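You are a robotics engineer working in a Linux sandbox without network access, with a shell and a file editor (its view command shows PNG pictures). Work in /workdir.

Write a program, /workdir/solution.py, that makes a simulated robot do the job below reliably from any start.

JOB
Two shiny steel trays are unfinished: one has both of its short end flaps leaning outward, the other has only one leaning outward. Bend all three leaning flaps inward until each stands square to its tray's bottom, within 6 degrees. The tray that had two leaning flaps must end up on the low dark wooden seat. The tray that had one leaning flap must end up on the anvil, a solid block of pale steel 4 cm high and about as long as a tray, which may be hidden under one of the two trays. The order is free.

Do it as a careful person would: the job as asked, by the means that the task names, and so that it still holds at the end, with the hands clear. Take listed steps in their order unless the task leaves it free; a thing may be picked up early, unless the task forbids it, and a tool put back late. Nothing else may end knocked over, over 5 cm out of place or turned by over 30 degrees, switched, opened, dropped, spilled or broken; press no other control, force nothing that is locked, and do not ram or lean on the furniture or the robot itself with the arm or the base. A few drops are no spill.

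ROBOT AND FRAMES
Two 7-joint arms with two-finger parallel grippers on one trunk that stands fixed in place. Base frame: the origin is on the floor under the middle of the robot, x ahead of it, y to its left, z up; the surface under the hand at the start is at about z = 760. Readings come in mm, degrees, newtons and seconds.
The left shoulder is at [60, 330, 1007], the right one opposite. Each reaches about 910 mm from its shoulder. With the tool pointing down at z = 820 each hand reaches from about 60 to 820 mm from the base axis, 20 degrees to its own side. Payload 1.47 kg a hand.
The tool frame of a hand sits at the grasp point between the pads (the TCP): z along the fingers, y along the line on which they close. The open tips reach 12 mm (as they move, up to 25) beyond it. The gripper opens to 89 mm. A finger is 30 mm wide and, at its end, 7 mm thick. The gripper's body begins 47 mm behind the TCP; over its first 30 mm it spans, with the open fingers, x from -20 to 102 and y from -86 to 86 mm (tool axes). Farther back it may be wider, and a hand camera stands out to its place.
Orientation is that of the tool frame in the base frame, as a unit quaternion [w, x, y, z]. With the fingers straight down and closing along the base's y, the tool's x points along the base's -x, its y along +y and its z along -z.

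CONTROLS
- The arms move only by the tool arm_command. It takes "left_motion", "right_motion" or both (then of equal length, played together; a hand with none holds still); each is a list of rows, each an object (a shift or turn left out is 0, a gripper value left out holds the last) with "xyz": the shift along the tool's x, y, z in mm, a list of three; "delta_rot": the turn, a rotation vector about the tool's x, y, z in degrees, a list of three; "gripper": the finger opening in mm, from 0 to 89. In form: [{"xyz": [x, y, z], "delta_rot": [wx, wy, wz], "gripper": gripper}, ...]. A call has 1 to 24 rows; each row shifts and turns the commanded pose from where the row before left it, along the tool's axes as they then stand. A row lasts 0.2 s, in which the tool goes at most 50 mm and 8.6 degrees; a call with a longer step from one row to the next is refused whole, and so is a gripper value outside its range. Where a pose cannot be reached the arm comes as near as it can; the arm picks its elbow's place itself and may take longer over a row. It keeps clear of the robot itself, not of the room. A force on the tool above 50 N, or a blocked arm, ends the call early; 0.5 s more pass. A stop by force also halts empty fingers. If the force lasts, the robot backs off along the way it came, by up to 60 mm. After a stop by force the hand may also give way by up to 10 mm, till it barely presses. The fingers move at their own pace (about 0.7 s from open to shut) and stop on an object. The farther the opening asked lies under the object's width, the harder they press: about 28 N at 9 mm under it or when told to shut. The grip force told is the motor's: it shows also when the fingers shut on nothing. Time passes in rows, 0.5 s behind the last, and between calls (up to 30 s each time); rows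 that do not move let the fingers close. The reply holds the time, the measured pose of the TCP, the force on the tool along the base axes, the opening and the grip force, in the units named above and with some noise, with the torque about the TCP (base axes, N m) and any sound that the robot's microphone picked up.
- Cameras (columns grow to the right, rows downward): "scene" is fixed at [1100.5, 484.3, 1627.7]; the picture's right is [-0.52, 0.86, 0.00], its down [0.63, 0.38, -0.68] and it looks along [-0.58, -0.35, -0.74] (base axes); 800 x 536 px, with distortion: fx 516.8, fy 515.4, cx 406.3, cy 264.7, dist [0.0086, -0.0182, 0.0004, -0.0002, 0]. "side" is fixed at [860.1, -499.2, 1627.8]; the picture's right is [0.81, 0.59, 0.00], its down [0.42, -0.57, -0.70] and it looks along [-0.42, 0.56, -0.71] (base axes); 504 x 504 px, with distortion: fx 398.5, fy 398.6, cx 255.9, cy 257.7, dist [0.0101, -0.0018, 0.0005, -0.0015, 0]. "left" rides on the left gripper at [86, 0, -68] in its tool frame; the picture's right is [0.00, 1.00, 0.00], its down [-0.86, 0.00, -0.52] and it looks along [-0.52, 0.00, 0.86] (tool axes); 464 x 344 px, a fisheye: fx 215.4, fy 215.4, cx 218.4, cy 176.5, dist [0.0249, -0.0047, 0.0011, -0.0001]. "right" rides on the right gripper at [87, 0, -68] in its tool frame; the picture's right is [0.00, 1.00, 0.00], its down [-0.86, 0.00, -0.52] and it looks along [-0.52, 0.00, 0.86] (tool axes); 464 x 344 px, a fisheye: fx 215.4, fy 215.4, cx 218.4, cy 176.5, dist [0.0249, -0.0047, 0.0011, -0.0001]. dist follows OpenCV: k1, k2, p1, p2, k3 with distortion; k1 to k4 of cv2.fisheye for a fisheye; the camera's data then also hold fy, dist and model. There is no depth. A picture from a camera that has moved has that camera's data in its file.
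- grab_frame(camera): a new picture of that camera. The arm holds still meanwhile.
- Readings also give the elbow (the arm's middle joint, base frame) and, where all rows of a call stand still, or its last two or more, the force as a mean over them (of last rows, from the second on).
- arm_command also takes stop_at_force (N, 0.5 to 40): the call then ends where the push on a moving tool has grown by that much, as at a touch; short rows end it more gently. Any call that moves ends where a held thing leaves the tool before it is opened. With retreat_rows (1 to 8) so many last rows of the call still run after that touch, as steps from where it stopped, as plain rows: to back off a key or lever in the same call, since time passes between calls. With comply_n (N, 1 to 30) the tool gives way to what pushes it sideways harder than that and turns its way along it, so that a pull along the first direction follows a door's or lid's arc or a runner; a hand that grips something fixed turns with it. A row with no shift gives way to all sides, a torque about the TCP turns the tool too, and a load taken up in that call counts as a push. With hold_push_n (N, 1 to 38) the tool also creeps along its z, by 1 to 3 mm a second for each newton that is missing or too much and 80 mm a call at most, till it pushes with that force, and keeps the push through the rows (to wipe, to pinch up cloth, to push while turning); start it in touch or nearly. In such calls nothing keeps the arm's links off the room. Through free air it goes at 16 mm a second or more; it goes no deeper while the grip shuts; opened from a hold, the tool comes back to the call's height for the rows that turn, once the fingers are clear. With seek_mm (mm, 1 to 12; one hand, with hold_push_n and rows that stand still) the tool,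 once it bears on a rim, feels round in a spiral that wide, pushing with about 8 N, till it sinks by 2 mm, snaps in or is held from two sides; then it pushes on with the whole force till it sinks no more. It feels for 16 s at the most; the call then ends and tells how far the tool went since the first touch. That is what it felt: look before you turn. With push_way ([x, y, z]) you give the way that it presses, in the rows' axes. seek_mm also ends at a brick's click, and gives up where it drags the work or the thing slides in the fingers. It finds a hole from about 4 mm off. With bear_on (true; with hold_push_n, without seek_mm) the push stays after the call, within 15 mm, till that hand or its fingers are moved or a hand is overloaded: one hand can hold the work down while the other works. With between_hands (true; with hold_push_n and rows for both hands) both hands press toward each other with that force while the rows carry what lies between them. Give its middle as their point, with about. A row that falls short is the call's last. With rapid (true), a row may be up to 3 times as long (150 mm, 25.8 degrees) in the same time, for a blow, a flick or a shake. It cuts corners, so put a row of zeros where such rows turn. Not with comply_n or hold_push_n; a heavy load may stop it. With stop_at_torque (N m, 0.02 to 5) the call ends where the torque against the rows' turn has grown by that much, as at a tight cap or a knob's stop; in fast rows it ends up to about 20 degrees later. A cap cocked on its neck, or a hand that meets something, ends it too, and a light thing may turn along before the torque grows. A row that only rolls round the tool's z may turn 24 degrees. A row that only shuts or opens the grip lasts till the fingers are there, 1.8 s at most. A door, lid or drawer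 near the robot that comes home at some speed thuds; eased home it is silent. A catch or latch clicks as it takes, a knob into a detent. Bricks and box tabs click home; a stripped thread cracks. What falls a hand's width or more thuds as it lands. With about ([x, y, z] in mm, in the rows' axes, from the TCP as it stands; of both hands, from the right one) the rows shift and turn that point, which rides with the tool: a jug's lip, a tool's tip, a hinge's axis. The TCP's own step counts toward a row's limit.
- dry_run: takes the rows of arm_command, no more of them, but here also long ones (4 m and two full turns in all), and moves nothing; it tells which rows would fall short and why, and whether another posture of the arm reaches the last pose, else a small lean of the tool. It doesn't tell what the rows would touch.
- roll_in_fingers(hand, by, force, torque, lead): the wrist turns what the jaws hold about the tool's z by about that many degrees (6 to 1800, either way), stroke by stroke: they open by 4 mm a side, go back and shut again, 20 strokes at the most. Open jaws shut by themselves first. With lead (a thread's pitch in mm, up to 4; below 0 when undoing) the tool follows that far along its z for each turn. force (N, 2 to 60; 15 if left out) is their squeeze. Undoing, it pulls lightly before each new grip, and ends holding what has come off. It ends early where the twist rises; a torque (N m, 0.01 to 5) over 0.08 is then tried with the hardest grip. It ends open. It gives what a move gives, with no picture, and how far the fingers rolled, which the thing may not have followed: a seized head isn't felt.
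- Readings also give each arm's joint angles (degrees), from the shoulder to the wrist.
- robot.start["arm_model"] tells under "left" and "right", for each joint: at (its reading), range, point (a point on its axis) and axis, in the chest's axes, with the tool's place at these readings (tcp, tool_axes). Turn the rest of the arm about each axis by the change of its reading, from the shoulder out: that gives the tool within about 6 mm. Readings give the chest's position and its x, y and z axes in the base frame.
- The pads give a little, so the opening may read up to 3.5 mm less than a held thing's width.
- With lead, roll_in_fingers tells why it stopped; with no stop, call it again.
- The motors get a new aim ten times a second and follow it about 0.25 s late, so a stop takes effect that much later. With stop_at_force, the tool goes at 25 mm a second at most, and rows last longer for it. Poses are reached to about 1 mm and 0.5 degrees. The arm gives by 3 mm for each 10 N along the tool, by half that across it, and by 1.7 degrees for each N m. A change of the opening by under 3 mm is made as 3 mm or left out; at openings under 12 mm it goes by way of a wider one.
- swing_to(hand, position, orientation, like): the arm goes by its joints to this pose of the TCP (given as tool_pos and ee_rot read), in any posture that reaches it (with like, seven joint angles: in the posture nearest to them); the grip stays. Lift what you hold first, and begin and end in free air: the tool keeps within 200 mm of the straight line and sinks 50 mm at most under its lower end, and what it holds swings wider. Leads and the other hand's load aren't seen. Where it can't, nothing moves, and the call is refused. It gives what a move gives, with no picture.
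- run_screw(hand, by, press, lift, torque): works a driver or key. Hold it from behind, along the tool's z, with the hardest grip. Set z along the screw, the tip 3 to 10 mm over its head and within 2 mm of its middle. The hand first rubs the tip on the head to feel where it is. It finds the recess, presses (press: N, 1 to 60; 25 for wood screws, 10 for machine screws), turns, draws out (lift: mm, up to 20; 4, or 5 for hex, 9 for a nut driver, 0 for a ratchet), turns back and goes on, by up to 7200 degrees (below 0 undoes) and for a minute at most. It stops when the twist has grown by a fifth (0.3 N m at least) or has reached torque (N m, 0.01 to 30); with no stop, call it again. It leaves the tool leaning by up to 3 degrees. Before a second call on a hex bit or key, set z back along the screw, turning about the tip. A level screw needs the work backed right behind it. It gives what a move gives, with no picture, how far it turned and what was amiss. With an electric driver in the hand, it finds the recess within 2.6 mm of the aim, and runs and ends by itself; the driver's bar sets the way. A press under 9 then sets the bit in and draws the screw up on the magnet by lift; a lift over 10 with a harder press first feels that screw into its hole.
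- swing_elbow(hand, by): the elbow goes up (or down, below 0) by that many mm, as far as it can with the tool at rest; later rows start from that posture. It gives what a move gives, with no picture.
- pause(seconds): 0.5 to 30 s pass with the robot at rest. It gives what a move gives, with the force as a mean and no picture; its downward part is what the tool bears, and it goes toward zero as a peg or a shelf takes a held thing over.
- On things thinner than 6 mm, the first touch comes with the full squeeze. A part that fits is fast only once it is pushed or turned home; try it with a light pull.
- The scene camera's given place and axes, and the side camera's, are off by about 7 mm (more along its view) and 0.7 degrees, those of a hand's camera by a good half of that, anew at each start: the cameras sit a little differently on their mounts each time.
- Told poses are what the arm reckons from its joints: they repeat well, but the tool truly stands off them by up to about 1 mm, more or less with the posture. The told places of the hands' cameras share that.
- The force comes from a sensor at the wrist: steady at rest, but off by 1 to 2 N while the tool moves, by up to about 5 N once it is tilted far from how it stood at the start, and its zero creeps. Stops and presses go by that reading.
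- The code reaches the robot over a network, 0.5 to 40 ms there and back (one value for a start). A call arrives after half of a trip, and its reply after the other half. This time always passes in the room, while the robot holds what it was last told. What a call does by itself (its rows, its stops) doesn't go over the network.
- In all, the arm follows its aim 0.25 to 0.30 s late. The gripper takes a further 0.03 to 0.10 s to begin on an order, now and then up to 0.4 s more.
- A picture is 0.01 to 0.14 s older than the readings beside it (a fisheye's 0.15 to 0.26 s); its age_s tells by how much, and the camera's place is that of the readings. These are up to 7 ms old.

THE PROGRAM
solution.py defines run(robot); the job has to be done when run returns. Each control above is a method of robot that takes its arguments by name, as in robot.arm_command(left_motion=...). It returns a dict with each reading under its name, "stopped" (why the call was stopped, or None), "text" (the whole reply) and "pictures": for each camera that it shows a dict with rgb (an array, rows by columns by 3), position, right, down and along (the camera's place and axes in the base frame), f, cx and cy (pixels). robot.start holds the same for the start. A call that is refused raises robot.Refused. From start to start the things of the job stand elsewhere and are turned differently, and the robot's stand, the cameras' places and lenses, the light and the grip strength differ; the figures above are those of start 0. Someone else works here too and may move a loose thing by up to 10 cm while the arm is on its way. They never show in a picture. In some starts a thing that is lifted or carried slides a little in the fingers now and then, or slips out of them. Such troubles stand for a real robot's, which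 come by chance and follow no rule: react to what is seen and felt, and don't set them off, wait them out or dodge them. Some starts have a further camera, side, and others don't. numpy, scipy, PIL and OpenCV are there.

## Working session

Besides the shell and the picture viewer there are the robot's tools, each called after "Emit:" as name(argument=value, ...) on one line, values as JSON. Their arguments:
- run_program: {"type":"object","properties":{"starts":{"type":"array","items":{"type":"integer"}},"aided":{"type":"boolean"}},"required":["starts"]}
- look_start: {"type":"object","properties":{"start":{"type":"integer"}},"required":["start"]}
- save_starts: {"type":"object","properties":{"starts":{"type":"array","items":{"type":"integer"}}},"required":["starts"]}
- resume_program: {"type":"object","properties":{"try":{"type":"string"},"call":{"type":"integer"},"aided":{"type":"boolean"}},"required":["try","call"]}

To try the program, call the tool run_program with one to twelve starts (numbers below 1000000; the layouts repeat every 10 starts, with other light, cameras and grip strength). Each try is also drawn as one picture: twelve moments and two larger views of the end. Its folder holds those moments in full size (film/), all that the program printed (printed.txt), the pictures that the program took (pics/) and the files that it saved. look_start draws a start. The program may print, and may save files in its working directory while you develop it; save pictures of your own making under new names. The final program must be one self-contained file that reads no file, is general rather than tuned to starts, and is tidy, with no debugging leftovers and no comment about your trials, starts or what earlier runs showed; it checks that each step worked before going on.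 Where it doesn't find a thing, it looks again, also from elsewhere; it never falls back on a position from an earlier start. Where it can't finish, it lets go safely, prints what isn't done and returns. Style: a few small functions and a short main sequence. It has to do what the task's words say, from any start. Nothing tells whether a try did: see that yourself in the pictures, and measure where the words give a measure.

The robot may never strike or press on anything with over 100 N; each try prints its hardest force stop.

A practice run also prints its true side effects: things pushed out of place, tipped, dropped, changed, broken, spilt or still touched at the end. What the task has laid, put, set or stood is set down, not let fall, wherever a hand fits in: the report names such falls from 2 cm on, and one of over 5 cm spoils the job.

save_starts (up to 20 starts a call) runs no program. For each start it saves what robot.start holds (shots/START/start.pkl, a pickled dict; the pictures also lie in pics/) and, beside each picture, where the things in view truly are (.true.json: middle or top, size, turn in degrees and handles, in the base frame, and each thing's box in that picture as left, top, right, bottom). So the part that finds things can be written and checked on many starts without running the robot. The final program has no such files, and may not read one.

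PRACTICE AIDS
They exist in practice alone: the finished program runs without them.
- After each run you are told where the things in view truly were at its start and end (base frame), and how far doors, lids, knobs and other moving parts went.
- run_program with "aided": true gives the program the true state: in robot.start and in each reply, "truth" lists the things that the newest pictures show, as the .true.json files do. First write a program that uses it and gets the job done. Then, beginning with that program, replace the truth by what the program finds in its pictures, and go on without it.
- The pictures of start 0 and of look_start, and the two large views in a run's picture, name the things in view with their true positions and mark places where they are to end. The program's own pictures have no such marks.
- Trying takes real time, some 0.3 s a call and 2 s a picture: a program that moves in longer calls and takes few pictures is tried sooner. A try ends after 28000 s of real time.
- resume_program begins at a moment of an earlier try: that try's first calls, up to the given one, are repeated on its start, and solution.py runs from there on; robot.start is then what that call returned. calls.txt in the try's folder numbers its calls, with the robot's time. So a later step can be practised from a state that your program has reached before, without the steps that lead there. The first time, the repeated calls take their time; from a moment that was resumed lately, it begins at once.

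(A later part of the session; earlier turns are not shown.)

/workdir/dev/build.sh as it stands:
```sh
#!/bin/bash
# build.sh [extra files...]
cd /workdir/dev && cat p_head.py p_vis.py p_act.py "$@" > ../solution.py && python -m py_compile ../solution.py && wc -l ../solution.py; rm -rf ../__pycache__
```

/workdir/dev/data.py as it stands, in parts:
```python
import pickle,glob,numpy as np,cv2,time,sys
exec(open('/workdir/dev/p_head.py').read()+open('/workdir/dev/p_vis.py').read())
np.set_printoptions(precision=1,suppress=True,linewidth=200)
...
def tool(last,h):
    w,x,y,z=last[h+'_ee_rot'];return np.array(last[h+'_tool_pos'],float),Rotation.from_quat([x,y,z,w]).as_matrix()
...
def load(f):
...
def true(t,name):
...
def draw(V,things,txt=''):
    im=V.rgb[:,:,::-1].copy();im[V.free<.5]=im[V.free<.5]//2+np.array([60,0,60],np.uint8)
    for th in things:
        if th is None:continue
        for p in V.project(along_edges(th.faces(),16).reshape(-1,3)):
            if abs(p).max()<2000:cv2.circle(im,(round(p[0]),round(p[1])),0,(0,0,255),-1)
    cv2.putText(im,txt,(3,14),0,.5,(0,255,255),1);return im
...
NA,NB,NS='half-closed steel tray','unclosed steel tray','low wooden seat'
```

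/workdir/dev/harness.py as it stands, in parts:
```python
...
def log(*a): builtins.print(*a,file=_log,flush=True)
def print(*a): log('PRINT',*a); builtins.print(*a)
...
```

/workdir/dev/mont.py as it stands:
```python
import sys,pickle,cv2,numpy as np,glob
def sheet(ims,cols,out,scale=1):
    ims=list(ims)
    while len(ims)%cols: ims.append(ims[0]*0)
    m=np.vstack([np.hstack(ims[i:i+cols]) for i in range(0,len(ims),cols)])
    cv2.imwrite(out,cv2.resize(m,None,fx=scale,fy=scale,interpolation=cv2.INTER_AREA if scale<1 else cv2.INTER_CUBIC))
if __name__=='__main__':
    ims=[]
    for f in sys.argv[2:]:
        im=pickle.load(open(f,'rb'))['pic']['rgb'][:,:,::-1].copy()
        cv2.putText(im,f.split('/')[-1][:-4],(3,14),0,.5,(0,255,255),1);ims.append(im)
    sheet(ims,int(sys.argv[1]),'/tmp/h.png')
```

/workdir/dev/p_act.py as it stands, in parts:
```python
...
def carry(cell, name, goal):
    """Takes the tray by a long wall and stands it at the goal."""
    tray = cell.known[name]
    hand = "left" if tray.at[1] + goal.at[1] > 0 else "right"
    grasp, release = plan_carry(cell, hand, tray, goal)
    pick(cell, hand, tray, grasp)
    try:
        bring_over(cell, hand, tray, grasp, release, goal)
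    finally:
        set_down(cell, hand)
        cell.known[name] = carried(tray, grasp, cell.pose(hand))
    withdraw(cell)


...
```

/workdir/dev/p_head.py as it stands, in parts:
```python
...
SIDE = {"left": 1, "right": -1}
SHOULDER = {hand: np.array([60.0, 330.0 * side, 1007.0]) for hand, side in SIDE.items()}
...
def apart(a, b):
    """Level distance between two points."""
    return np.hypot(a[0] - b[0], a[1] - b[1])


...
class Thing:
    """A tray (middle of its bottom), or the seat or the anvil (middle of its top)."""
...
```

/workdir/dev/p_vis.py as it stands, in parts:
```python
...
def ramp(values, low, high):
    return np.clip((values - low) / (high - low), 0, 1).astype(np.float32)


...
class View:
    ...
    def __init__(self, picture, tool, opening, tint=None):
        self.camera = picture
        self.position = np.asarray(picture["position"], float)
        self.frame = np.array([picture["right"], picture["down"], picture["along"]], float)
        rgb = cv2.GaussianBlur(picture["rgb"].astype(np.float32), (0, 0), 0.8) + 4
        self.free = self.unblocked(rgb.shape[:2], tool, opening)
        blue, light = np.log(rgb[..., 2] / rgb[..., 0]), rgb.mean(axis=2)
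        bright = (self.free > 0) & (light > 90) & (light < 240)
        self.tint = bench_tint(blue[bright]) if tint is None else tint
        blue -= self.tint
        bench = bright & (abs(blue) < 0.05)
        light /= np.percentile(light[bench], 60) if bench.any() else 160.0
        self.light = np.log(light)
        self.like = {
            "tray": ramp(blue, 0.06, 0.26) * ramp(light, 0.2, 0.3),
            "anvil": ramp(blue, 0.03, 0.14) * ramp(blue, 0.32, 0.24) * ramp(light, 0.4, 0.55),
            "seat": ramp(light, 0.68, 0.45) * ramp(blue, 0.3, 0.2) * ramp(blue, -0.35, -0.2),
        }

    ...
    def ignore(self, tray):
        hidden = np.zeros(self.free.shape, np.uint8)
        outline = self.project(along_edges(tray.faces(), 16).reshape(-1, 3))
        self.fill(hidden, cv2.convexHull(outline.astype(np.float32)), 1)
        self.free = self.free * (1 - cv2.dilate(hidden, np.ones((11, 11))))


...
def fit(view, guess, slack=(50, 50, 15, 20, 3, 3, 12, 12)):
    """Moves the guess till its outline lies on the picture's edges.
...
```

```bash
cd /workdir/dev && cat > t_glare.py <<'EOF'
from data import *
import glob
for f in sorted(glob.glob('/workdir/runs/01[0-4]_*/v*_bring_over.pkl')+glob.glob('/workdir/runs/009_*/v*_bring_over.pkl')+glob.glob('/workdir/runs/01[0-4]_*/v*_spot_anvil.pkl')):
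    v=pickle.load(open(f,'rb'))
    if 'known' not in v: continue
    V,t=load(f)
    kn=[Thing(**k) for k in v['known']]
    an=[k for k in kn if k.kind=='anvil']
    if not an: continue
    an=an[0]
    tp=tool(v['last'],v['cam'])[0]
    if apart(tp,an.at)>200 and 'bring' in f: continue
    if 'bring' in f and not (t and any(a['name']==NB and a.get('centre',a.get('top'))[2]>810 and apart(a.get('centre',a.get('top')),an.at)<140 for a in t)) : continue
    if 'bring' in f: V.ignore(true(t,NB))
    else:
        for k in kn:
            if k.kind=='tray':V.ignore(k)
    out=[]
    rgb=cv2.GaussianBlur(V.rgb.astype(np.float32),(0,0),0.8)+4
    base=V.like['anvil'].copy()
    for mode in range(3):
        if mode==1: V.like['anvil']=np.maximum(base,ramp(rgb.min(axis=2),235,250))
        if mode==2: V.like['anvil']=np.maximum(base,ramp(rgb[...,0],240,254)*ramp(rgb[...,2],235,250))
        s=fit(V,an,(20,20,4,5,1,1,2,2)); out.append(f'{s.support:.2f} {apart(s.at,an.at):.0f}')
    print(f[14:],f'tint {V.tint:.2f} sat {(rgb.min(axis=2)>245)[V.free>0].mean():.3f}',out)
EOF
python t_glare.py
```

```text
010_start40/v31_spot_anvil.pkl tint -0.27 sat 0.000 ['0.95 1', '0.95 1', '0.95 1']
010_start40/v39_bring_over.pkl tint -0.27 sat 0.000 ['0.68 2', '0.68 2', '0.68 2']
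010_start41/v102_spot_anvil.pkl tint -0.27 sat 0.000 ['0.93 4', '0.93 4', '0.93 4']
010_start41/v104_spot_anvil.pkl tint -0.27 sat 0.000 ['0.94 4', '0.94 4', '0.94 4']
010_start41/v105_spot_anvil.pkl tint -0.27 sat 0.000 ['0.92 4', '0.92 4', '0.92 4']
010_start41/v108_spot_anvil.pkl tint -0.27 sat 0.000 ['0.92 4', '0.92 4', '0.92 4']
010_start41/v111_spot_anvil.pkl tint -0.27 sat 0.000 ['0.94 4', '0.94 4', '0.94 4']
010_start41/v114_spot_anvil.pkl tint -0.27 sat 0.000 ['0.92 4', '0.92 4', '0.92 4']
010_start41/v116_spot_anvil.pkl tint -0.27 sat 0.000 ['0.95 4', '0.95 4', '0.95 4']
010_start41/v117_spot_anvil.pkl tint -0.27 sat 0.000 ['0.92 4', '0.92 4', '0.92 4']
010_start41/v120_spot_anvil.pkl tint -0.27 sat 0.000 ['0.93 4', '0.93 4', '0.93 4']
010_start41/v123_spot_anvil.pkl tint -0.27 sat 0.000 ['0.95 4', '0.95 4', '0.95 4']
010_start41/v126_spot_anvil.pkl tint -0.27 sat 0.000 ['0.92 4', '0.92 4', '0.92 4']
010_start41/v22_spot_anvil.pkl tint -0.27 sat 0.000 ['0.93 1', '0.93 1', '0.93 1']
010_start41/v23_spot_anvil.pkl tint -0.27 sat 0.000 ['0.94 2', '0.94 2', '0.94 2']
010_start41/v26_spot_anvil.pkl tint -0.27 sat 0.000 ['0.97 2', '0.97 2', '0.97 2']
010_start41/v29_spot_anvil.pkl tint -0.27 sat 0.000 ['0.93 2', '0.93 2', '0.93 2']
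010_start41/v32_spot_anvil.pkl tint -0.27 sat 0.000 ['0.92 2', '0.92 2', '0.92 2']
010_start41/v42_spot_anvil.pkl tint -0.27 sat 0.000 ['0.93 2', '0.93 2', '0.93 2']
010_start41/v43_spot_anvil.pkl tint -0.27 sat 0.000 ['0.93 2', '0.93 2', '0.93 2']
010_start41/v46_spot_anvil.pkl tint -0.27 sat 0.000 ['0.96 2', '0.96 2', '0.96 2']
010_start41/v56_spot_anvil.pkl tint -0.27 sat 0.000 ['0.95 4', '0.95 4', '0.95 4']
010_start41/v57_spot_anvil.pkl tint -0.27 sat 0.000 ['0.93 4', '0.93 4', '0.93 4']
010_start41/v60_spot_anvil.pkl tint -0.27 sat 0.000 ['0.92 4', '0.92 4', '0.92 4']
010_start41/v63_spot_anvil.pkl tint -0.27 sat 0.000 ['0.94 4', '0.94 4', '0.94 4']
010_start41/v66_spot_anvil.pkl tint -0.27 sat 0.000 ['0.92 4', '0.92 4', '0.92 4']
010_start41/v68_spot_anvil.pkl tint -0.27 sat 0.000 ['0.95 4', '0.95 4', '0.95 4']
010_start41/v69_spot_anvil.pkl tint -0.27 sat 0.000 ['0.93 4', '0.93 4', '0.93 4']
010_start41/v72_spot_anvil.pkl tint -0.27 sat 0.000 ['0.92 4', '0.92 4', '0.92 4']
010_start41/v75_spot_anvil.pkl tint -0.27 sat 0.000 ['0.97 4', '0.97 4', '0.97 4']
010_start41/v78_spot_anvil.pkl tint -0.27 sat 0.000 ['0.93 4', '0.93 4', '0.93 4']
010_start41/v80_spot_anvil.pkl tint -0.27 sat 0.000 ['0.94 4', '0.94 4', '0.94 4']
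010_start41/v81_spot_anvil.pkl tint -0.27 sat 0.000 ['0.93 4', '0.93 4', '0.93 4']
010_start41/v84_spot_anvil.pkl tint -0.27 sat 0.000 ['0.92 4', '0.92 4', '0.92 4']
010_start41/v87_spot_anvil.pkl tint -0.27 sat 0.000 ['0.95 4', '0.95 4', '0.95 4']
010_start41/v90_spot_anvil.pkl tint -0.27 sat 0.000 ['0.92 4', '0.92 4', '0.92 4']
010_start41/v92_spot_anvil.pkl tint -0.27 sat 0.000 ['0.91 4', '0.91 4', '0.91 4']
010_start41/v93_spot_anvil.pkl tint -0.27 sat 0.000 ['0.92 4', '0.92 4', '0.92 4']
010_start41/v96_spot_anvil.pkl tint -0.27 sat 0.000 ['0.92 4', '0.92 4', '0.92 4']
010_start41/v99_spot_anvil.pkl tint -0.27 sat 0.000 ['0.95 4', '0.95 4', '0.95 4']
010_start44/v30_spot_anvil.pkl tint -0.25 sat 0.000 ['0.95 1', '0.95 1', '0.95 1']
010_start44/v35_spot_anvil.pkl tint -0.25 sat 0.000 ['0.95 1', '0.95 1', '0.95 1']
010_start44/v36_spot_anvil.pkl tint -0.25 sat 0.003 ['0.95 0', '0.95 0', '0.95 0']
010_start44/v39_spot_anvil.pkl tint -0.25 sat 0.000 ['0.96 1', '0.96 1', '0.96 1']
010_start44/v42_spot_anvil.pkl tint -0.25 sat 0.001 ['0.96 1', '0.96 1', '0.96 1']
010_start44/v43_spot_anvil.pkl tint -0.24 sat 0.000 ['0.00 0', '0.00 0', '0.00 0']
010_start44/v46_spot_anvil.pkl tint -0.25 sat 0.001 ['0.95 0', '0.95 0', '0.95 0']
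010_start44/v48_spot_anvil.pkl tint -0.25 sat 0.002 ['0.96 1', '0.96 1', '0.96 1']
010_start44/v49_spot_anvil.pkl tint -0.25 sat 0.000 ['0.96 0', '0.96 0', '0.96 0']
010_start44/v52_spot_anvil.pkl tint -0.25 sat 0.001 ['0.96 1', '0.96 1', '0.96 1']
010_start44/v55_spot_anvil.pkl tint -0.25 sat 0.000 ['0.97 1', '0.97 1', '0.97 1']
010_start44/v56_spot_anvil.pkl tint -0.24 sat 0.000 ['0.00 0', '0.00 0', '0.00 0']
010_start44/v59_spot_anvil.pkl tint -0.25 sat 0.000 ['0.97 1', '0.97 1', '0.97 1']
010_start44/v61_spot_anvil.pkl tint -0.25 sat 0.000 ['0.96 0', '0.96 0', '0.96 0']
010_start44/v62_spot_anvil.pkl tint -0.25 sat 0.000 ['0.96 1', '0.96 1', '0.96 1']
010_start44/v65_spot_anvil.pkl tint -0.25 sat 0.000 ['0.96 1', '0.96 1', '0.96 1']
010_start44/v68_spot_anvil.pkl tint -0.25 sat 0.000 ['0.96 1', '0.96 1', '0.96 1']
010_start44/v69_spot_anvil.pkl tint -0.24 sat 0.000 ['0.00 0', '0.00 0', '0.00 0']
010_start44/v72_spot_anvil.pkl tint -0.25 sat 0.000 ['0.96 0', '0.96 0', '0.96 0']
010_start44/v76_spot_anvil.pkl tint -0.25 sat 0.001 ['0.96 0', '0.96 0', '0.96 0']
010_start44/v77_spot_anvil.pkl tint -0.25 sat 0.001 ['0.96 1', '0.96 1', '0.96 1']
010_start44/v80_spot_anvil.pkl tint -0.25 sat 0.000 ['0.96 1', '0.96 1', '0.96 1']
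010_start44/v83_spot_anvil.pkl tint -0.25 sat 0.000 ['0.96 1', '0.96 1', '0.96 1']
010_start44/v84_spot_anvil.pkl tint -0.24 sat 0.000 ['0.00 0', '0.00 0', '0.00 0']
010_start44/v87_spot_anvil.pkl tint -0.25 sat 0.000 ['0.96 0', '0.96 0', '0.96 0']
010_start44/v89_spot_anvil.pkl tint -0.25 sat 0.000 ['0.96 1', '0.96 1', '0.96 1']
010_start44/v90_spot_anvil.pkl tint -0.25 sat 0.002 ['0.97 1', '0.97 1', '0.97 1']
010_start44/v93_spot_anvil.pkl tint -0.25 sat 0.001 ['0.97 1', '0.97 1', '0.97 1']
010_start48/v90_spot_anvil.pkl tint -0.21 sat 0.002 ['0.94 2', '0.94 2', '0.94 2']
010_start48/v98_bring_over.pkl tint -0.21 sat 0.001 ['0.91 3', '0.91 3', '0.91 3']
011_start40/v13_spot_anvil.pkl tint -0.27 sat 0.000 ['0.00 0', '0.00 0', '0.00 0']
011_start40/v31_spot_anvil.pkl tint -0.27 sat 0.000 ['0.95 0', '0.95 0', '0.95 0']
011_start40/v36_spot_anvil.pkl tint -0.27 sat 0.000 ['0.93 0', '0.93 0', '0.93 0']
011_start40/v40_bring_over.pkl tint -0.27 sat 0.000 ['0.72 2', '0.72 2', '0.72 2']
011_start40/v42_spot_anvil.pkl tint -0.27 sat 0.000 ['0.00 0', '0.00 0', '0.00 0']
011_start40/v45_spot_anvil.pkl tint -0.27 sat 0.000 ['0.00 0', '0.00 0', '0.00 0']
011_start41/v13_spot_anvil.pkl tint -0.27 sat 0.000 ['0.00 0', '0.00 0', '0.00 0']
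011_start41/v31_spot_anvil.pkl tint -0.27 sat 0.000 ['0.95 1', '0.95 1', '0.95 1']
011_start41/v37_spot_anvil.pkl tint -0.27 sat 0.000 ['0.96 0', '0.96 0', '0.96 0']
011_start41/v41_bring_over.pkl tint -0.27 sat 0.000 ['0.90 1', '0.90 1', '0.90 1']
011_start41/v43_spot_anvil.pkl tint -0.27 sat 0.000 ['0.00 0', '0.00 0', '0.00 0']
011_start41/v46_spot_anvil.pkl tint -0.27 sat 0.000 ['0.00 0', '0.00 0', '0.00 0']
011_start43/v13_spot_anvil.pkl tint -0.16 sat 0.000 ['0.00 0', '0.00 0', '0.00 0']
011_start43/v23_spot_anvil.pkl tint -0.16 sat 0.000 ['0.89 2', '0.89 2', '0.89 2']
011_start43/v28_spot_anvil.pkl tint -0.16 sat 0.000 ['0.88 0', '0.88 0', '0.88 0']
011_start43/v32_spot_anvil.pkl tint -0.16 sat 0.000 ['0.89 1', '0.89 1', '0.89 1']
011_start43/v36_spot_anvil.pkl tint -0.16 sat 0.000 ['0.88 0', '0.88 0', '0.88 0']
011_start44/v13_spot_anvil.pkl tint -0.25 sat 0.000 ['0.00 0', '0.00 0', '0.00 0']
011_start44/v31_spot_anvil.pkl tint -0.25 sat 0.000 ['0.95 1', '0.95 1', '0.95 1']
011_start44/v36_spot_anvil.pkl tint -0.25 sat 0.003 ['0.96 1', '0.96 1', '0.96 1']
011_start44/v40_bring_over.pkl tint -0.24 sat 0.000 ['0.97 3', '0.97 3', '0.97 3']
011_start44/v42_spot_anvil.pkl tint -0.25 sat 0.000 ['0.00 0', '0.00 0', '0.00 0']
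011_start44/v45_spot_anvil.pkl tint -0.25 sat 0.000 ['0.00 0', '0.00 0', '0.00 0']
011_start46/v13_spot_anvil.pkl tint -0.19 sat 0.000 ['0.00 0', '0.00 0', '0.00 0']
011_start46/v36_spot_anvil.pkl tint -0.19 sat 0.000 ['0.93 1', '0.93 1', '0.93 1']
011_start46/v41_spot_anvil.pkl tint -0.19 sat 0.000 ['0.00 0', '0.00 0', '0.00 0']
011_start46/v45_bring_over.pkl tint -0.19 sat 0.000 ['0.87 2', '0.87 2', '0.87 2']
011_start46/v47_spot_anvil.pkl tint -0.19 sat 0.000 ['0.00 0', '0.00 0', '0.00 0']
011_start46/v50_spot_anvil.pkl tint -0.19 sat 0.000 ['0.00 0', '0.00 0', '0.00 0']
011_start48/v13_spot_anvil.pkl tint -0.21 sat 0.000 ['0.00 0', '0.00 0', '0.00 0']
011_start48/v31_spot_anvil.pkl tint -0.21 sat 0.005 ['0.95 1', '0.95 1', '0.95 1']
011_start48/v36_spot_anvil.pkl tint -0.21 sat 0.002 ['0.89 1', '0.89 1', '0.89 1']
011_start48/v40_bring_over.pkl tint -0.21 sat 0.001 ['0.94 3', '0.94 3', '0.94 3']
011_start48/v42_spot_anvil.pkl tint -0.21 sat 0.000 ['0.00 0', '0.00 0', '0.00 0']
011_start48/v45_spot_anvil.pkl tint -0.21 sat 0.003 ['0.00 0', '0.00 0', '0.00 0']
012_start42/v13_spot_anvil.pkl tint -0.24 sat 0.000 ['0.00 0', '0.00 0', '0.00 0']
012_start42/v17_spot_anvil.pkl tint -0.24 sat 0.000 ['0.00 0', '0.00 0', '0.00 0']
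012_start42/v37_spot_anvil.pkl tint -0.24 sat 0.000 ['0.94 1', '0.94 1', '0.94 1']
012_start42/v42_spot_anvil.pkl tint -0.24 sat 0.000 ['0.95 0', '0.95 0', '0.95 0']
012_start42/v46_bring_over.pkl tint -0.24 sat 0.000 ['0.22 6', '0.22 6', '0.22 6']
012_start42/v48_spot_anvil.pkl tint -0.24 sat 0.017 ['0.02 7', '0.02 7', '0.02 7']
012_start42/v49_spot_anvil.pkl tint -0.24 sat 0.000 ['0.02 7', '0.02 7', '0.02 7']
012_start42/v53_bring_over.pkl tint -0.24 sat 0.000 ['0.87 0', '0.87 0', '0.87 0']
012_start42/v55_spot_anvil.pkl tint -0.24 sat 0.000 ['0.00 0', '0.00 0', '0.00 0']
012_start42/v58_spot_anvil.pkl tint -0.24 sat 0.000 ['0.00 0', '0.00 0', '0.00 0']
012_start45/v13_spot_anvil.pkl tint -0.31 sat 0.000 ['0.00 0', '0.00 0', '0.00 0']
012_start45/v17_spot_anvil.pkl tint -0.31 sat 0.000 ['0.00 0', '0.00 0', '0.00 0']
012_start45/v37_spot_anvil.pkl tint -0.31 sat 0.000 ['0.95 1', '0.95 1', '0.95 1']
012_start45/v42_spot_anvil.pkl tint -0.31 sat 0.000 ['0.95 0', '0.95 0', '0.95 0']
012_start45/v46_bring_over.pkl tint -0.31 sat 0.010 ['0.52 12', '0.55 11', '0.55 10']
012_start45/v48_spot_anvil.pkl tint -0.31 sat 0.000 ['0.12 1', '0.12 1', '0.12 1']
012_start45/v49_spot_anvil.pkl tint -0.31 sat 0.000 ['0.19 1', '0.19 1', '0.19 1']
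012_start45/v54_spot_anvil.pkl tint -0.31 sat 0.000 ['0.00 0', '0.00 0', '0.00 0']
012_start45/v57_spot_anvil.pkl tint -0.31 sat 0.000 ['0.00 0', '0.00 0', '0.00 0']
012_start47/v13_spot_anvil.pkl tint -0.30 sat 0.000 ['0.00 0', '0.00 0', '0.00 0']
012_start47/v17_spot_anvil.pkl tint -0.30 sat 0.000 ['0.00 0', '0.00 0', '0.00 0']
012_start47/v37_spot_anvil.pkl tint -0.30 sat 0.005 ['0.95 2', '0.95 2', '0.95 2']
012_start47/v42_spot_anvil.pkl tint -0.30 sat 0.003 ['0.94 1', '0.94 1', '0.94 1']
012_start47/v46_bring_over.pkl tint -0.28 sat 0.033 ['0.00 0', '0.00 0', '0.00 0']
012_start47/v48_spot_anvil.pkl tint -0.30 sat 0.073 ['0.01 10', '0.00 0', '0.00 0']
012_start47/v49_spot_anvil.pkl tint -0.30 sat 0.087 ['0.02 1', '0.00 3', '0.00 3']
012_start47/v52_spot_anvil.pkl tint -0.30 sat 0.005 ['0.00 2', '0.00 2', '0.00 2']
012_start47/v56_bring_over.pkl tint -0.28 sat 0.000 ['0.96 1', '0.96 1', '0.96 1']
012_start47/v58_spot_anvil.pkl tint -0.30 sat 0.000 ['0.00 0', '0.00 0', '0.00 0']
012_start47/v61_spot_anvil.pkl tint -0.30 sat 0.000 ['0.00 0', '0.00 0', '0.00 0']
012_start48/v13_spot_anvil.pkl tint -0.21 sat 0.000 ['0.00 0', '0.00 0', '0.00 0']
012_start48/v17_spot_anvil.pkl tint -0.21 sat 0.000 ['0.00 0', '0.00 0', '0.00 0']
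012_start48/v36_spot_anvil.pkl tint -0.21 sat 0.018 ['0.95 2', '0.95 2', '0.95 2']
012_start48/v41_spot_anvil.pkl tint -0.21 sat 0.003 ['0.95 1', '0.95 1', '0.95 1']
012_start48/v45_bring_over.pkl tint -0.21 sat 0.000 ['0.00 0', '0.00 0', '0.00 0']
012_start48/v47_spot_anvil.pkl tint -0.21 sat 0.000 ['0.00 1', '0.00 1', '0.00 1']
012_start48/v48_spot_anvil.pkl tint -0.21 sat 0.002 ['0.23 27', '0.23 27', '0.23 27']
012_start48/v52_bring_over.pkl tint -0.25 sat 0.007 ['0.97 1', '0.97 1', '0.97 1']
012_start48/v54_spot_anvil.pkl tint -0.21 sat 0.001 ['0.00 0', '0.00 0', '0.00 0']
012_start48/v57_spot_anvil.pkl tint -0.21 sat 0.000 ['0.00 0', '0.00 0', '0.00 0']
012_start49/v13_spot_anvil.pkl tint -0.19 sat 0.000 ['0.00 0', '0.00 0', '0.00 0']
012_start49/v17_spot_anvil.pkl tint -0.19 sat 0.000 ['0.00 0', '0.00 0', '0.00 0']
012_start49/v37_spot_anvil.pkl tint -0.19 sat 0.001 ['0.94 1', '0.94 1', '0.94 1']
012_start49/v42_spot_anvil.pkl tint -0.19 sat 0.000 ['0.94 1', '0.94 1', '0.94 1']
012_start49/v46_bring_over.pkl tint -0.22 sat 0.000 ['0.00 0', '0.00 0', '0.00 0']
012_start49/v48_spot_anvil.pkl tint -0.22 sat 0.024 ['0.00 0', '0.00 0', '0.00 0']
012_start49/v49_spot_anvil.pkl tint -0.19 sat 0.000 ['0.35 30', '0.35 30', '0.35 30']
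012_start49/v53_bring_over.pkl tint -0.22 sat 0.017 ['0.96 2', '0.96 2', '0.96 2']
012_start49/v55_spot_anvil.pkl tint -0.19 sat 0.000 ['0.00 0', '0.00 0', '0.00 0']
012_start49/v58_spot_anvil.pkl tint -0.19 sat 0.000 ['0.00 0', '0.00 0', '0.00 0']
013_start56/v13_spot_anvil.pkl tint -0.17 sat 0.000 ['0.00 0', '0.00 0', '0.00 0']
013_start56/v26_spot_anvil.pkl tint -0.17 sat 0.000 ['0.94 1', '0.94 1', '0.94 1']
013_start56/v30_bring_over.pkl tint -0.17 sat 0.048 ['0.87 1', '0.87 1', '0.87 1']
013_start56/v32_spot_anvil.pkl tint -0.17 sat 0.000 ['0.00 0', '0.00 0', '0.00 0']
013_start56/v35_spot_anvil.pkl tint -0.17 sat 0.000 ['0.00 0', '0.00 0', '0.00 0']
013_start57/v13_spot_anvil.pkl tint -0.30 sat 0.000 ['0.00 0', '0.00 0', '0.00 0']
013_start57/v26_spot_anvil.pkl tint -0.30 sat 0.001 ['0.94 1', '0.94 1', '0.94 1']
013_start57/v30_bring_over.pkl tint -0.24 sat 0.000 ['0.98 4', '0.98 4', '0.98 4']
013_start57/v32_spot_anvil.pkl tint -0.30 sat 0.000 ['0.00 0', '0.00 0', '0.00 0']
013_start57/v35_spot_anvil.pkl tint -0.30 sat 0.000 ['0.00 0', '0.00 0', '0.00 0']
013_start58/v13_spot_anvil.pkl tint -0.20 sat 0.000 ['0.00 0', '0.00 0', '0.00 0']
013_start58/v25_spot_anvil.pkl tint -0.20 sat 0.000 ['0.95 1', '0.95 1', '0.95 1']
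013_start58/v29_bring_over.pkl tint -0.23 sat 0.000 ['0.87 2', '0.87 2', '0.87 2']
013_start58/v31_spot_anvil.pkl tint -0.20 sat 0.000 ['0.00 0', '0.00 0', '0.00 0']
013_start58/v34_spot_anvil.pkl tint -0.20 sat 0.000 ['0.00 0', '0.00 0', '0.00 0']
014_start50/v14_spot_anvil.pkl tint -0.33 sat 0.000 ['0.00 0', '0.00 0', '0.00 0']
014_start50/v41_spot_anvil.pkl tint -0.33 sat 0.000 ['0.94 0', '0.94 0', '0.94 0']
014_start50/v47_spot_anvil.pkl tint -0.33 sat 0.000 ['0.00 0', '0.00 0', '0.00 0']
014_start50/v60_spot_anvil.pkl tint -0.33 sat 0.000 ['0.94 1', '0.94 1', '0.94 1']
014_start50/v64_bring_over.pkl tint -0.21 sat 0.051 ['0.97 1', '0.97 1', '0.97 1']
014_start50/v66_spot_anvil.pkl tint -0.33 sat 0.000 ['0.00 0', '0.00 0', '0.00 0']
014_start50/v69_spot_anvil.pkl tint -0.33 sat 0.000 ['0.00 0', '0.00 0', '0.00 0']
014_start50/v73_spot_anvil.pkl tint -0.33 sat 0.000 ['0.00 0', '0.00 0', '0.00 0']
014_start52/v17_spot_anvil.pkl tint -0.28 sat 0.000 ['0.00 0', '0.00 0', '0.00 0']
014_start52/v29_bring_over.pkl tint -0.28 sat 0.042 ['0.61 1', '0.87 1', '0.79 1']
014_start54/v14_spot_anvil.pkl tint -0.20 sat 0.000 ['0.00 0', '0.00 0', '0.00 0']
014_start54/v26_bring_over.pkl tint -0.27 sat 0.018 ['0.95 4', '0.95 4', '0.95 4']
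014_start58/v14_spot_anvil.pkl tint -0.20 sat 0.000 ['0.00 0', '0.00 0', '0.00 0']
014_start58/v25_bring_over.pkl tint -0.23 sat 0.000 ['0.86 3', '0.86 3', '0.86 3']
014_start58/v42_spot_anvil.pkl tint -0.20 sat 0.000 ['0.00 0', '0.00 0', '0.00 0']
014_start58/v51_spot_anvil.pkl tint -0.20 sat 0.000 ['0.95 4', '0.95 4', '0.95 4']
014_start58/v57_spot_anvil.pkl tint -0.20 sat 0.000 ['0.00 0', '0.00 0', '0.00 0']
014_start58/v73_spot_anvil.pkl tint -0.20 sat 0.000 ['0.95 0', '0.95 0', '0.95 0']
014_start58/v77_bring_over.pkl tint -0.23 sat 0.016 ['0.96 3', '0.96 3', '0.96 3']
014_start58/v79_spot_anvil.pkl tint -0.20 sat 0.000 ['0.00 0', '0.00 0', '0.00 0']
014_start58/v82_spot_anvil.pkl tint -0.20 sat 0.000 ['0.00 0', '0.00 0', '0.00 0']
014_start58/v86_spot_anvil.pkl tint -0.20 sat 0.000 ['0.00 0', '0.00 0', '0.00 0']
014_start59/v14_spot_anvil.pkl tint -0.24 sat 0.003 ['0.00 0', '0.00 0', '0.00 0']
014_start59/v41_spot_anvil.pkl tint -0.24 sat 0.000 ['0.00 0', '0.00 0', '0.00 0']
014_start59/v54_spot_anvil.pkl tint -0.24 sat 0.028 ['0.94 1', '0.94 1', '0.94 1']
014_start59/v58_bring_over.pkl tint -0.24 sat 0.000 ['0.87 3', '0.87 3', '0.87 3']
014_start59/v60_spot_anvil.pkl tint -0.24 sat 0.001 ['0.00 0', '0.00 0', '0.00 0']
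014_start59/v63_spot_anvil.pkl tint -0.24 sat 0.000 ['0.00 0', '0.00 0', '0.00 0']
014_start59/v67_spot_anvil.pkl tint -0.24 sat 0.001 ['0.00 0', '0.00 0', '0.00 0']
```

```bash
cd /workdir/dev && python - <<'EOF'
s=open('p_vis.py').read()
s=s.replace('''        self.light = np.log(light)
        self.like = {
            "tray": ramp(blue, 0.06, 0.26) * ramp(light, 0.2, 0.3),
            "anvil": ramp(blue, 0.03, 0.14) * ramp(blue, 0.32, 0.24) * ramp(light, 0.4, 0.55),
''','''        self.light = np.log(light)
        glare = ramp(rgb.min(axis=2), 235, 250)
        self.like = {
            "tray": ramp(blue, 0.06, 0.26) * ramp(light, 0.2, 0.3),
            "anvil": np.maximum(glare, ramp(blue, 0.03, 0.14) * ramp(blue, 0.32, 0.24) * ramp(light, 0.4, 0.55)),
''')
open('p_vis.py','w').write(s)
EOF
cat > t_g2.py <<'EOF'
from data import *
ims=[]
for f in ['010_start40/v39_bring_over.pkl','014_start50/v39_bring_over.pkl','014_start52/v29_bring_over.pkl']:
    f='/workdir/runs/'+f
    v=pickle.load(open(f,'rb'));V,t=load(f)
    an=[Thing(**k) for k in v['known'] if k['kind']=='anvil'][0]
    tp=tool(v['last'],v['cam'])[0]
    for n in (NA,NB):
        T=true(t,n)
        if T is not None and apart(T.at,tp)<80: V.ignore(T)
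    s=fit(V,an,(20,20,4,5,1,1,2,2));print(f,s.support,s.at-an.at)
    ims+=[draw(V,[s],f'{s.support:.2f}'),cv2.cvtColor((V.like['anvil']*255).astype(np.uint8),cv2.COLOR_GRAY2BGR)]
cv2.imwrite('/tmp/h.png',np.vstack([np.hstack(ims[0::2]),np.hstack(ims[1::2])]))
EOF
python t_g2.py
```

```text
/workdir/runs/010_start40/v39_bring_over.pkl 0.6751758448749495 [ 0.7  1.5 -0. ]
/workdir/runs/014_start50/v39_bring_over.pkl 0.8711119557458643 [-0.5  2.2 -0. ]
/workdir/runs/014_start52/v29_bring_over.pkl 0.8693720704001434 [0.6 1.  0. ]
```

View /tmp/h.png

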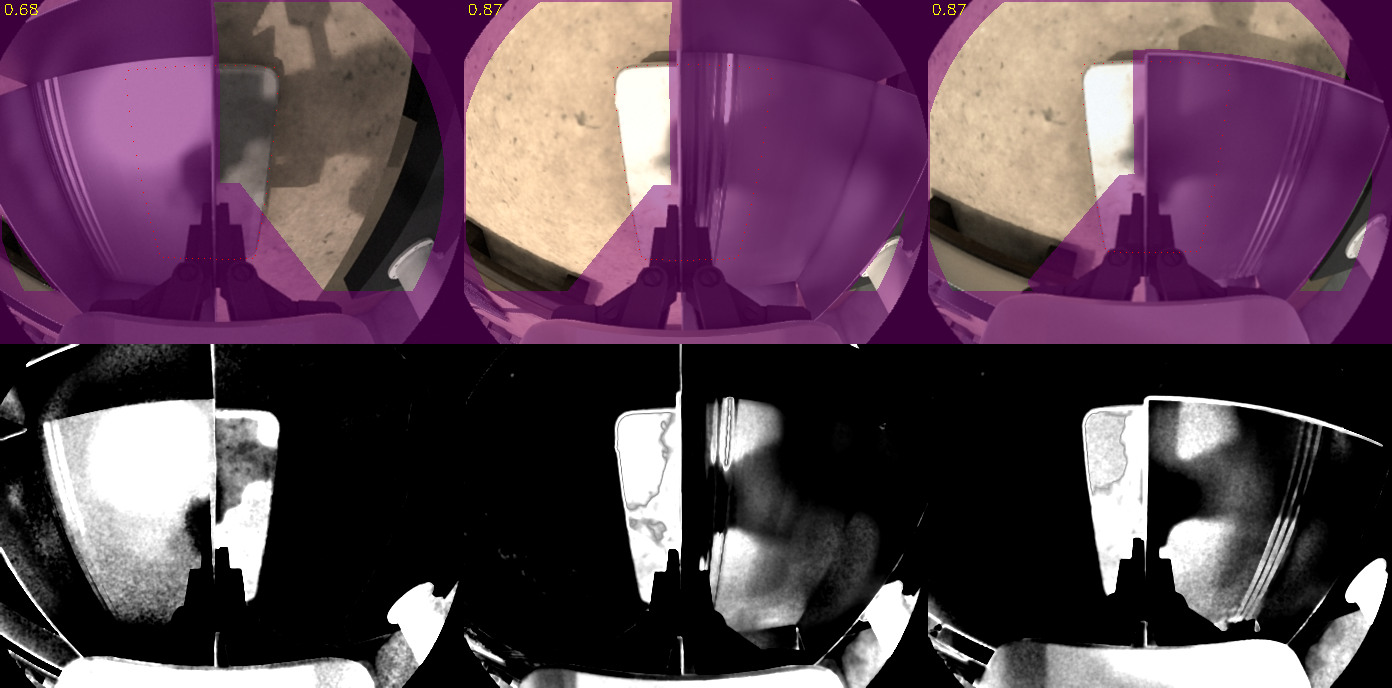

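```bash
cd /workdir/dev && cat > t_hand.py <<'EOF'
from data import *
import json
for s in range(10):
    th={}
    for f in glob.glob(f'/workdir/shots/{s}/**/*.true.json',recursive=True):
        t=json.load(open(f));t=t['things'] if isinstance(t,dict) else t
        for a in t: th[a['name']]=np.array(a.get('centre',a.get('top',[0,0,0])))
    A,B,S=th[NA],th[NB],th[NS]
    out=[]
    for p,q in((A,S),(B,A),(S,B)):
        old='left' if p[1]+q[1]>0 else 'right'
        d={h:max(apart(x,SHOULDER[h]) for x in(p,q)) for h in SIDE}
        out.append(f"{old[0]}/{min(d,key=d.get)[0]} {d['left']:.0f} {d['right']:.0f}")
    print(s,A[:2],B[:2],S[:2],out)
EOF
python t_hand.py
```

```text
0 [490. 100.] [ 378. -129.] [785. 311.] ['l/l 725 968', 'r/l 558 608', 'l/l 725 968']
1 [490. 150.] [454. -82.] [766. 329.] ['l/l 706 966', 'l/l 570 644', 'l/l 706 966']
2 [540. 150.] [519. -95.] [775. 303.] ['l/l 716 955', 'l/l 626 679', 'l/l 716 955']
3 [441. 101.] [ 372. -102.] [663. 273.] ['l/l 606 853', 'r/l 533 575', 'l/l 606 853']
4 [540.  50.] [ 505. -207.] [782. 169.] ['l/l 740 878', 'r/r 697 612', 'r/l 740 878']
5 [440. 100.] [ 385. -107.] [670. 200.] ['l/l 624 808', 'r/l 545 574', 'l/l 624 808']
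6 [490. 150.] [529. -38.] [793. 310.] ['l/l 733 973', 'l/l 596 644', 'l/l 733 973']
7 [540. 100.] [ 493. -101.] [808. 293.] ['l/l 749 973', 'r/l 611 644', 'l/l 749 973']
8 [490. 100.] [ 502. -124.] [819. 301.] ['l/l 760 987', 'r/r 634 608', 'l/l 760 987']
9 [490.  50.] [ 398. -163.] [715. 224.] ['l/l 664 858', 'r/r 598 574', 'l/l 664 858']
```

```bash
cd /workdir/dev && python - <<'EOF'
s=open('p_act.py').read()
s=s.replace('''    hand = "left" if tray.at[1] + goal.at[1] > 0 else "right"
''','''    hand = min(SIDE, key=lambda hand: max(apart(thing.at, SHOULDER[hand]) for thing in (tray, goal)))
''')
open('p_act.py','w').write(s)
EOF
./build.sh && cd .. && grep -n "^# ---" -B3 solution.py | head -40; python -m pyflakes solution.py 2>&1 | head; awk 'length>120' solution.py | wc -l; grep -n "open(\|pickle\|truth" solution.py; md5sum solution.py
```

```text
810 ../solution.py
38-)
39-
40-
41:# ---------------------------------------------------------------- geometry
--
109-    return apart(a.at, b.at) < 140
110-
111-
112:# ---------------------------------------------------------------- seeing
--
350-    return sorted(found, key=lambda thing: apart(thing.at, near))
351-
352-
353:# ---------------------------------------------------------------- moving
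--
493-            cell.steer({hand: within_reach(hand, cell.pose(hand))})
494-
495-
496:# ---------------------------------------------------------------- finding
--
598-    return True
599-
600-
601:# ---------------------------------------------------------------- bending
--
629-    cell.go(beside_ends(150), exact=False)
630-
631-
632:# ---------------------------------------------------------------- carrying
--
740-    carry(cell, name, free[0] if free else find_place(cell, "seat"))
741-
742-
743:# ---------------------------------------------------------------- the job
python3.13: No module named pyflakes
0
0a631ecc9ff764c7abd4845331fddcd4  solution.py
```

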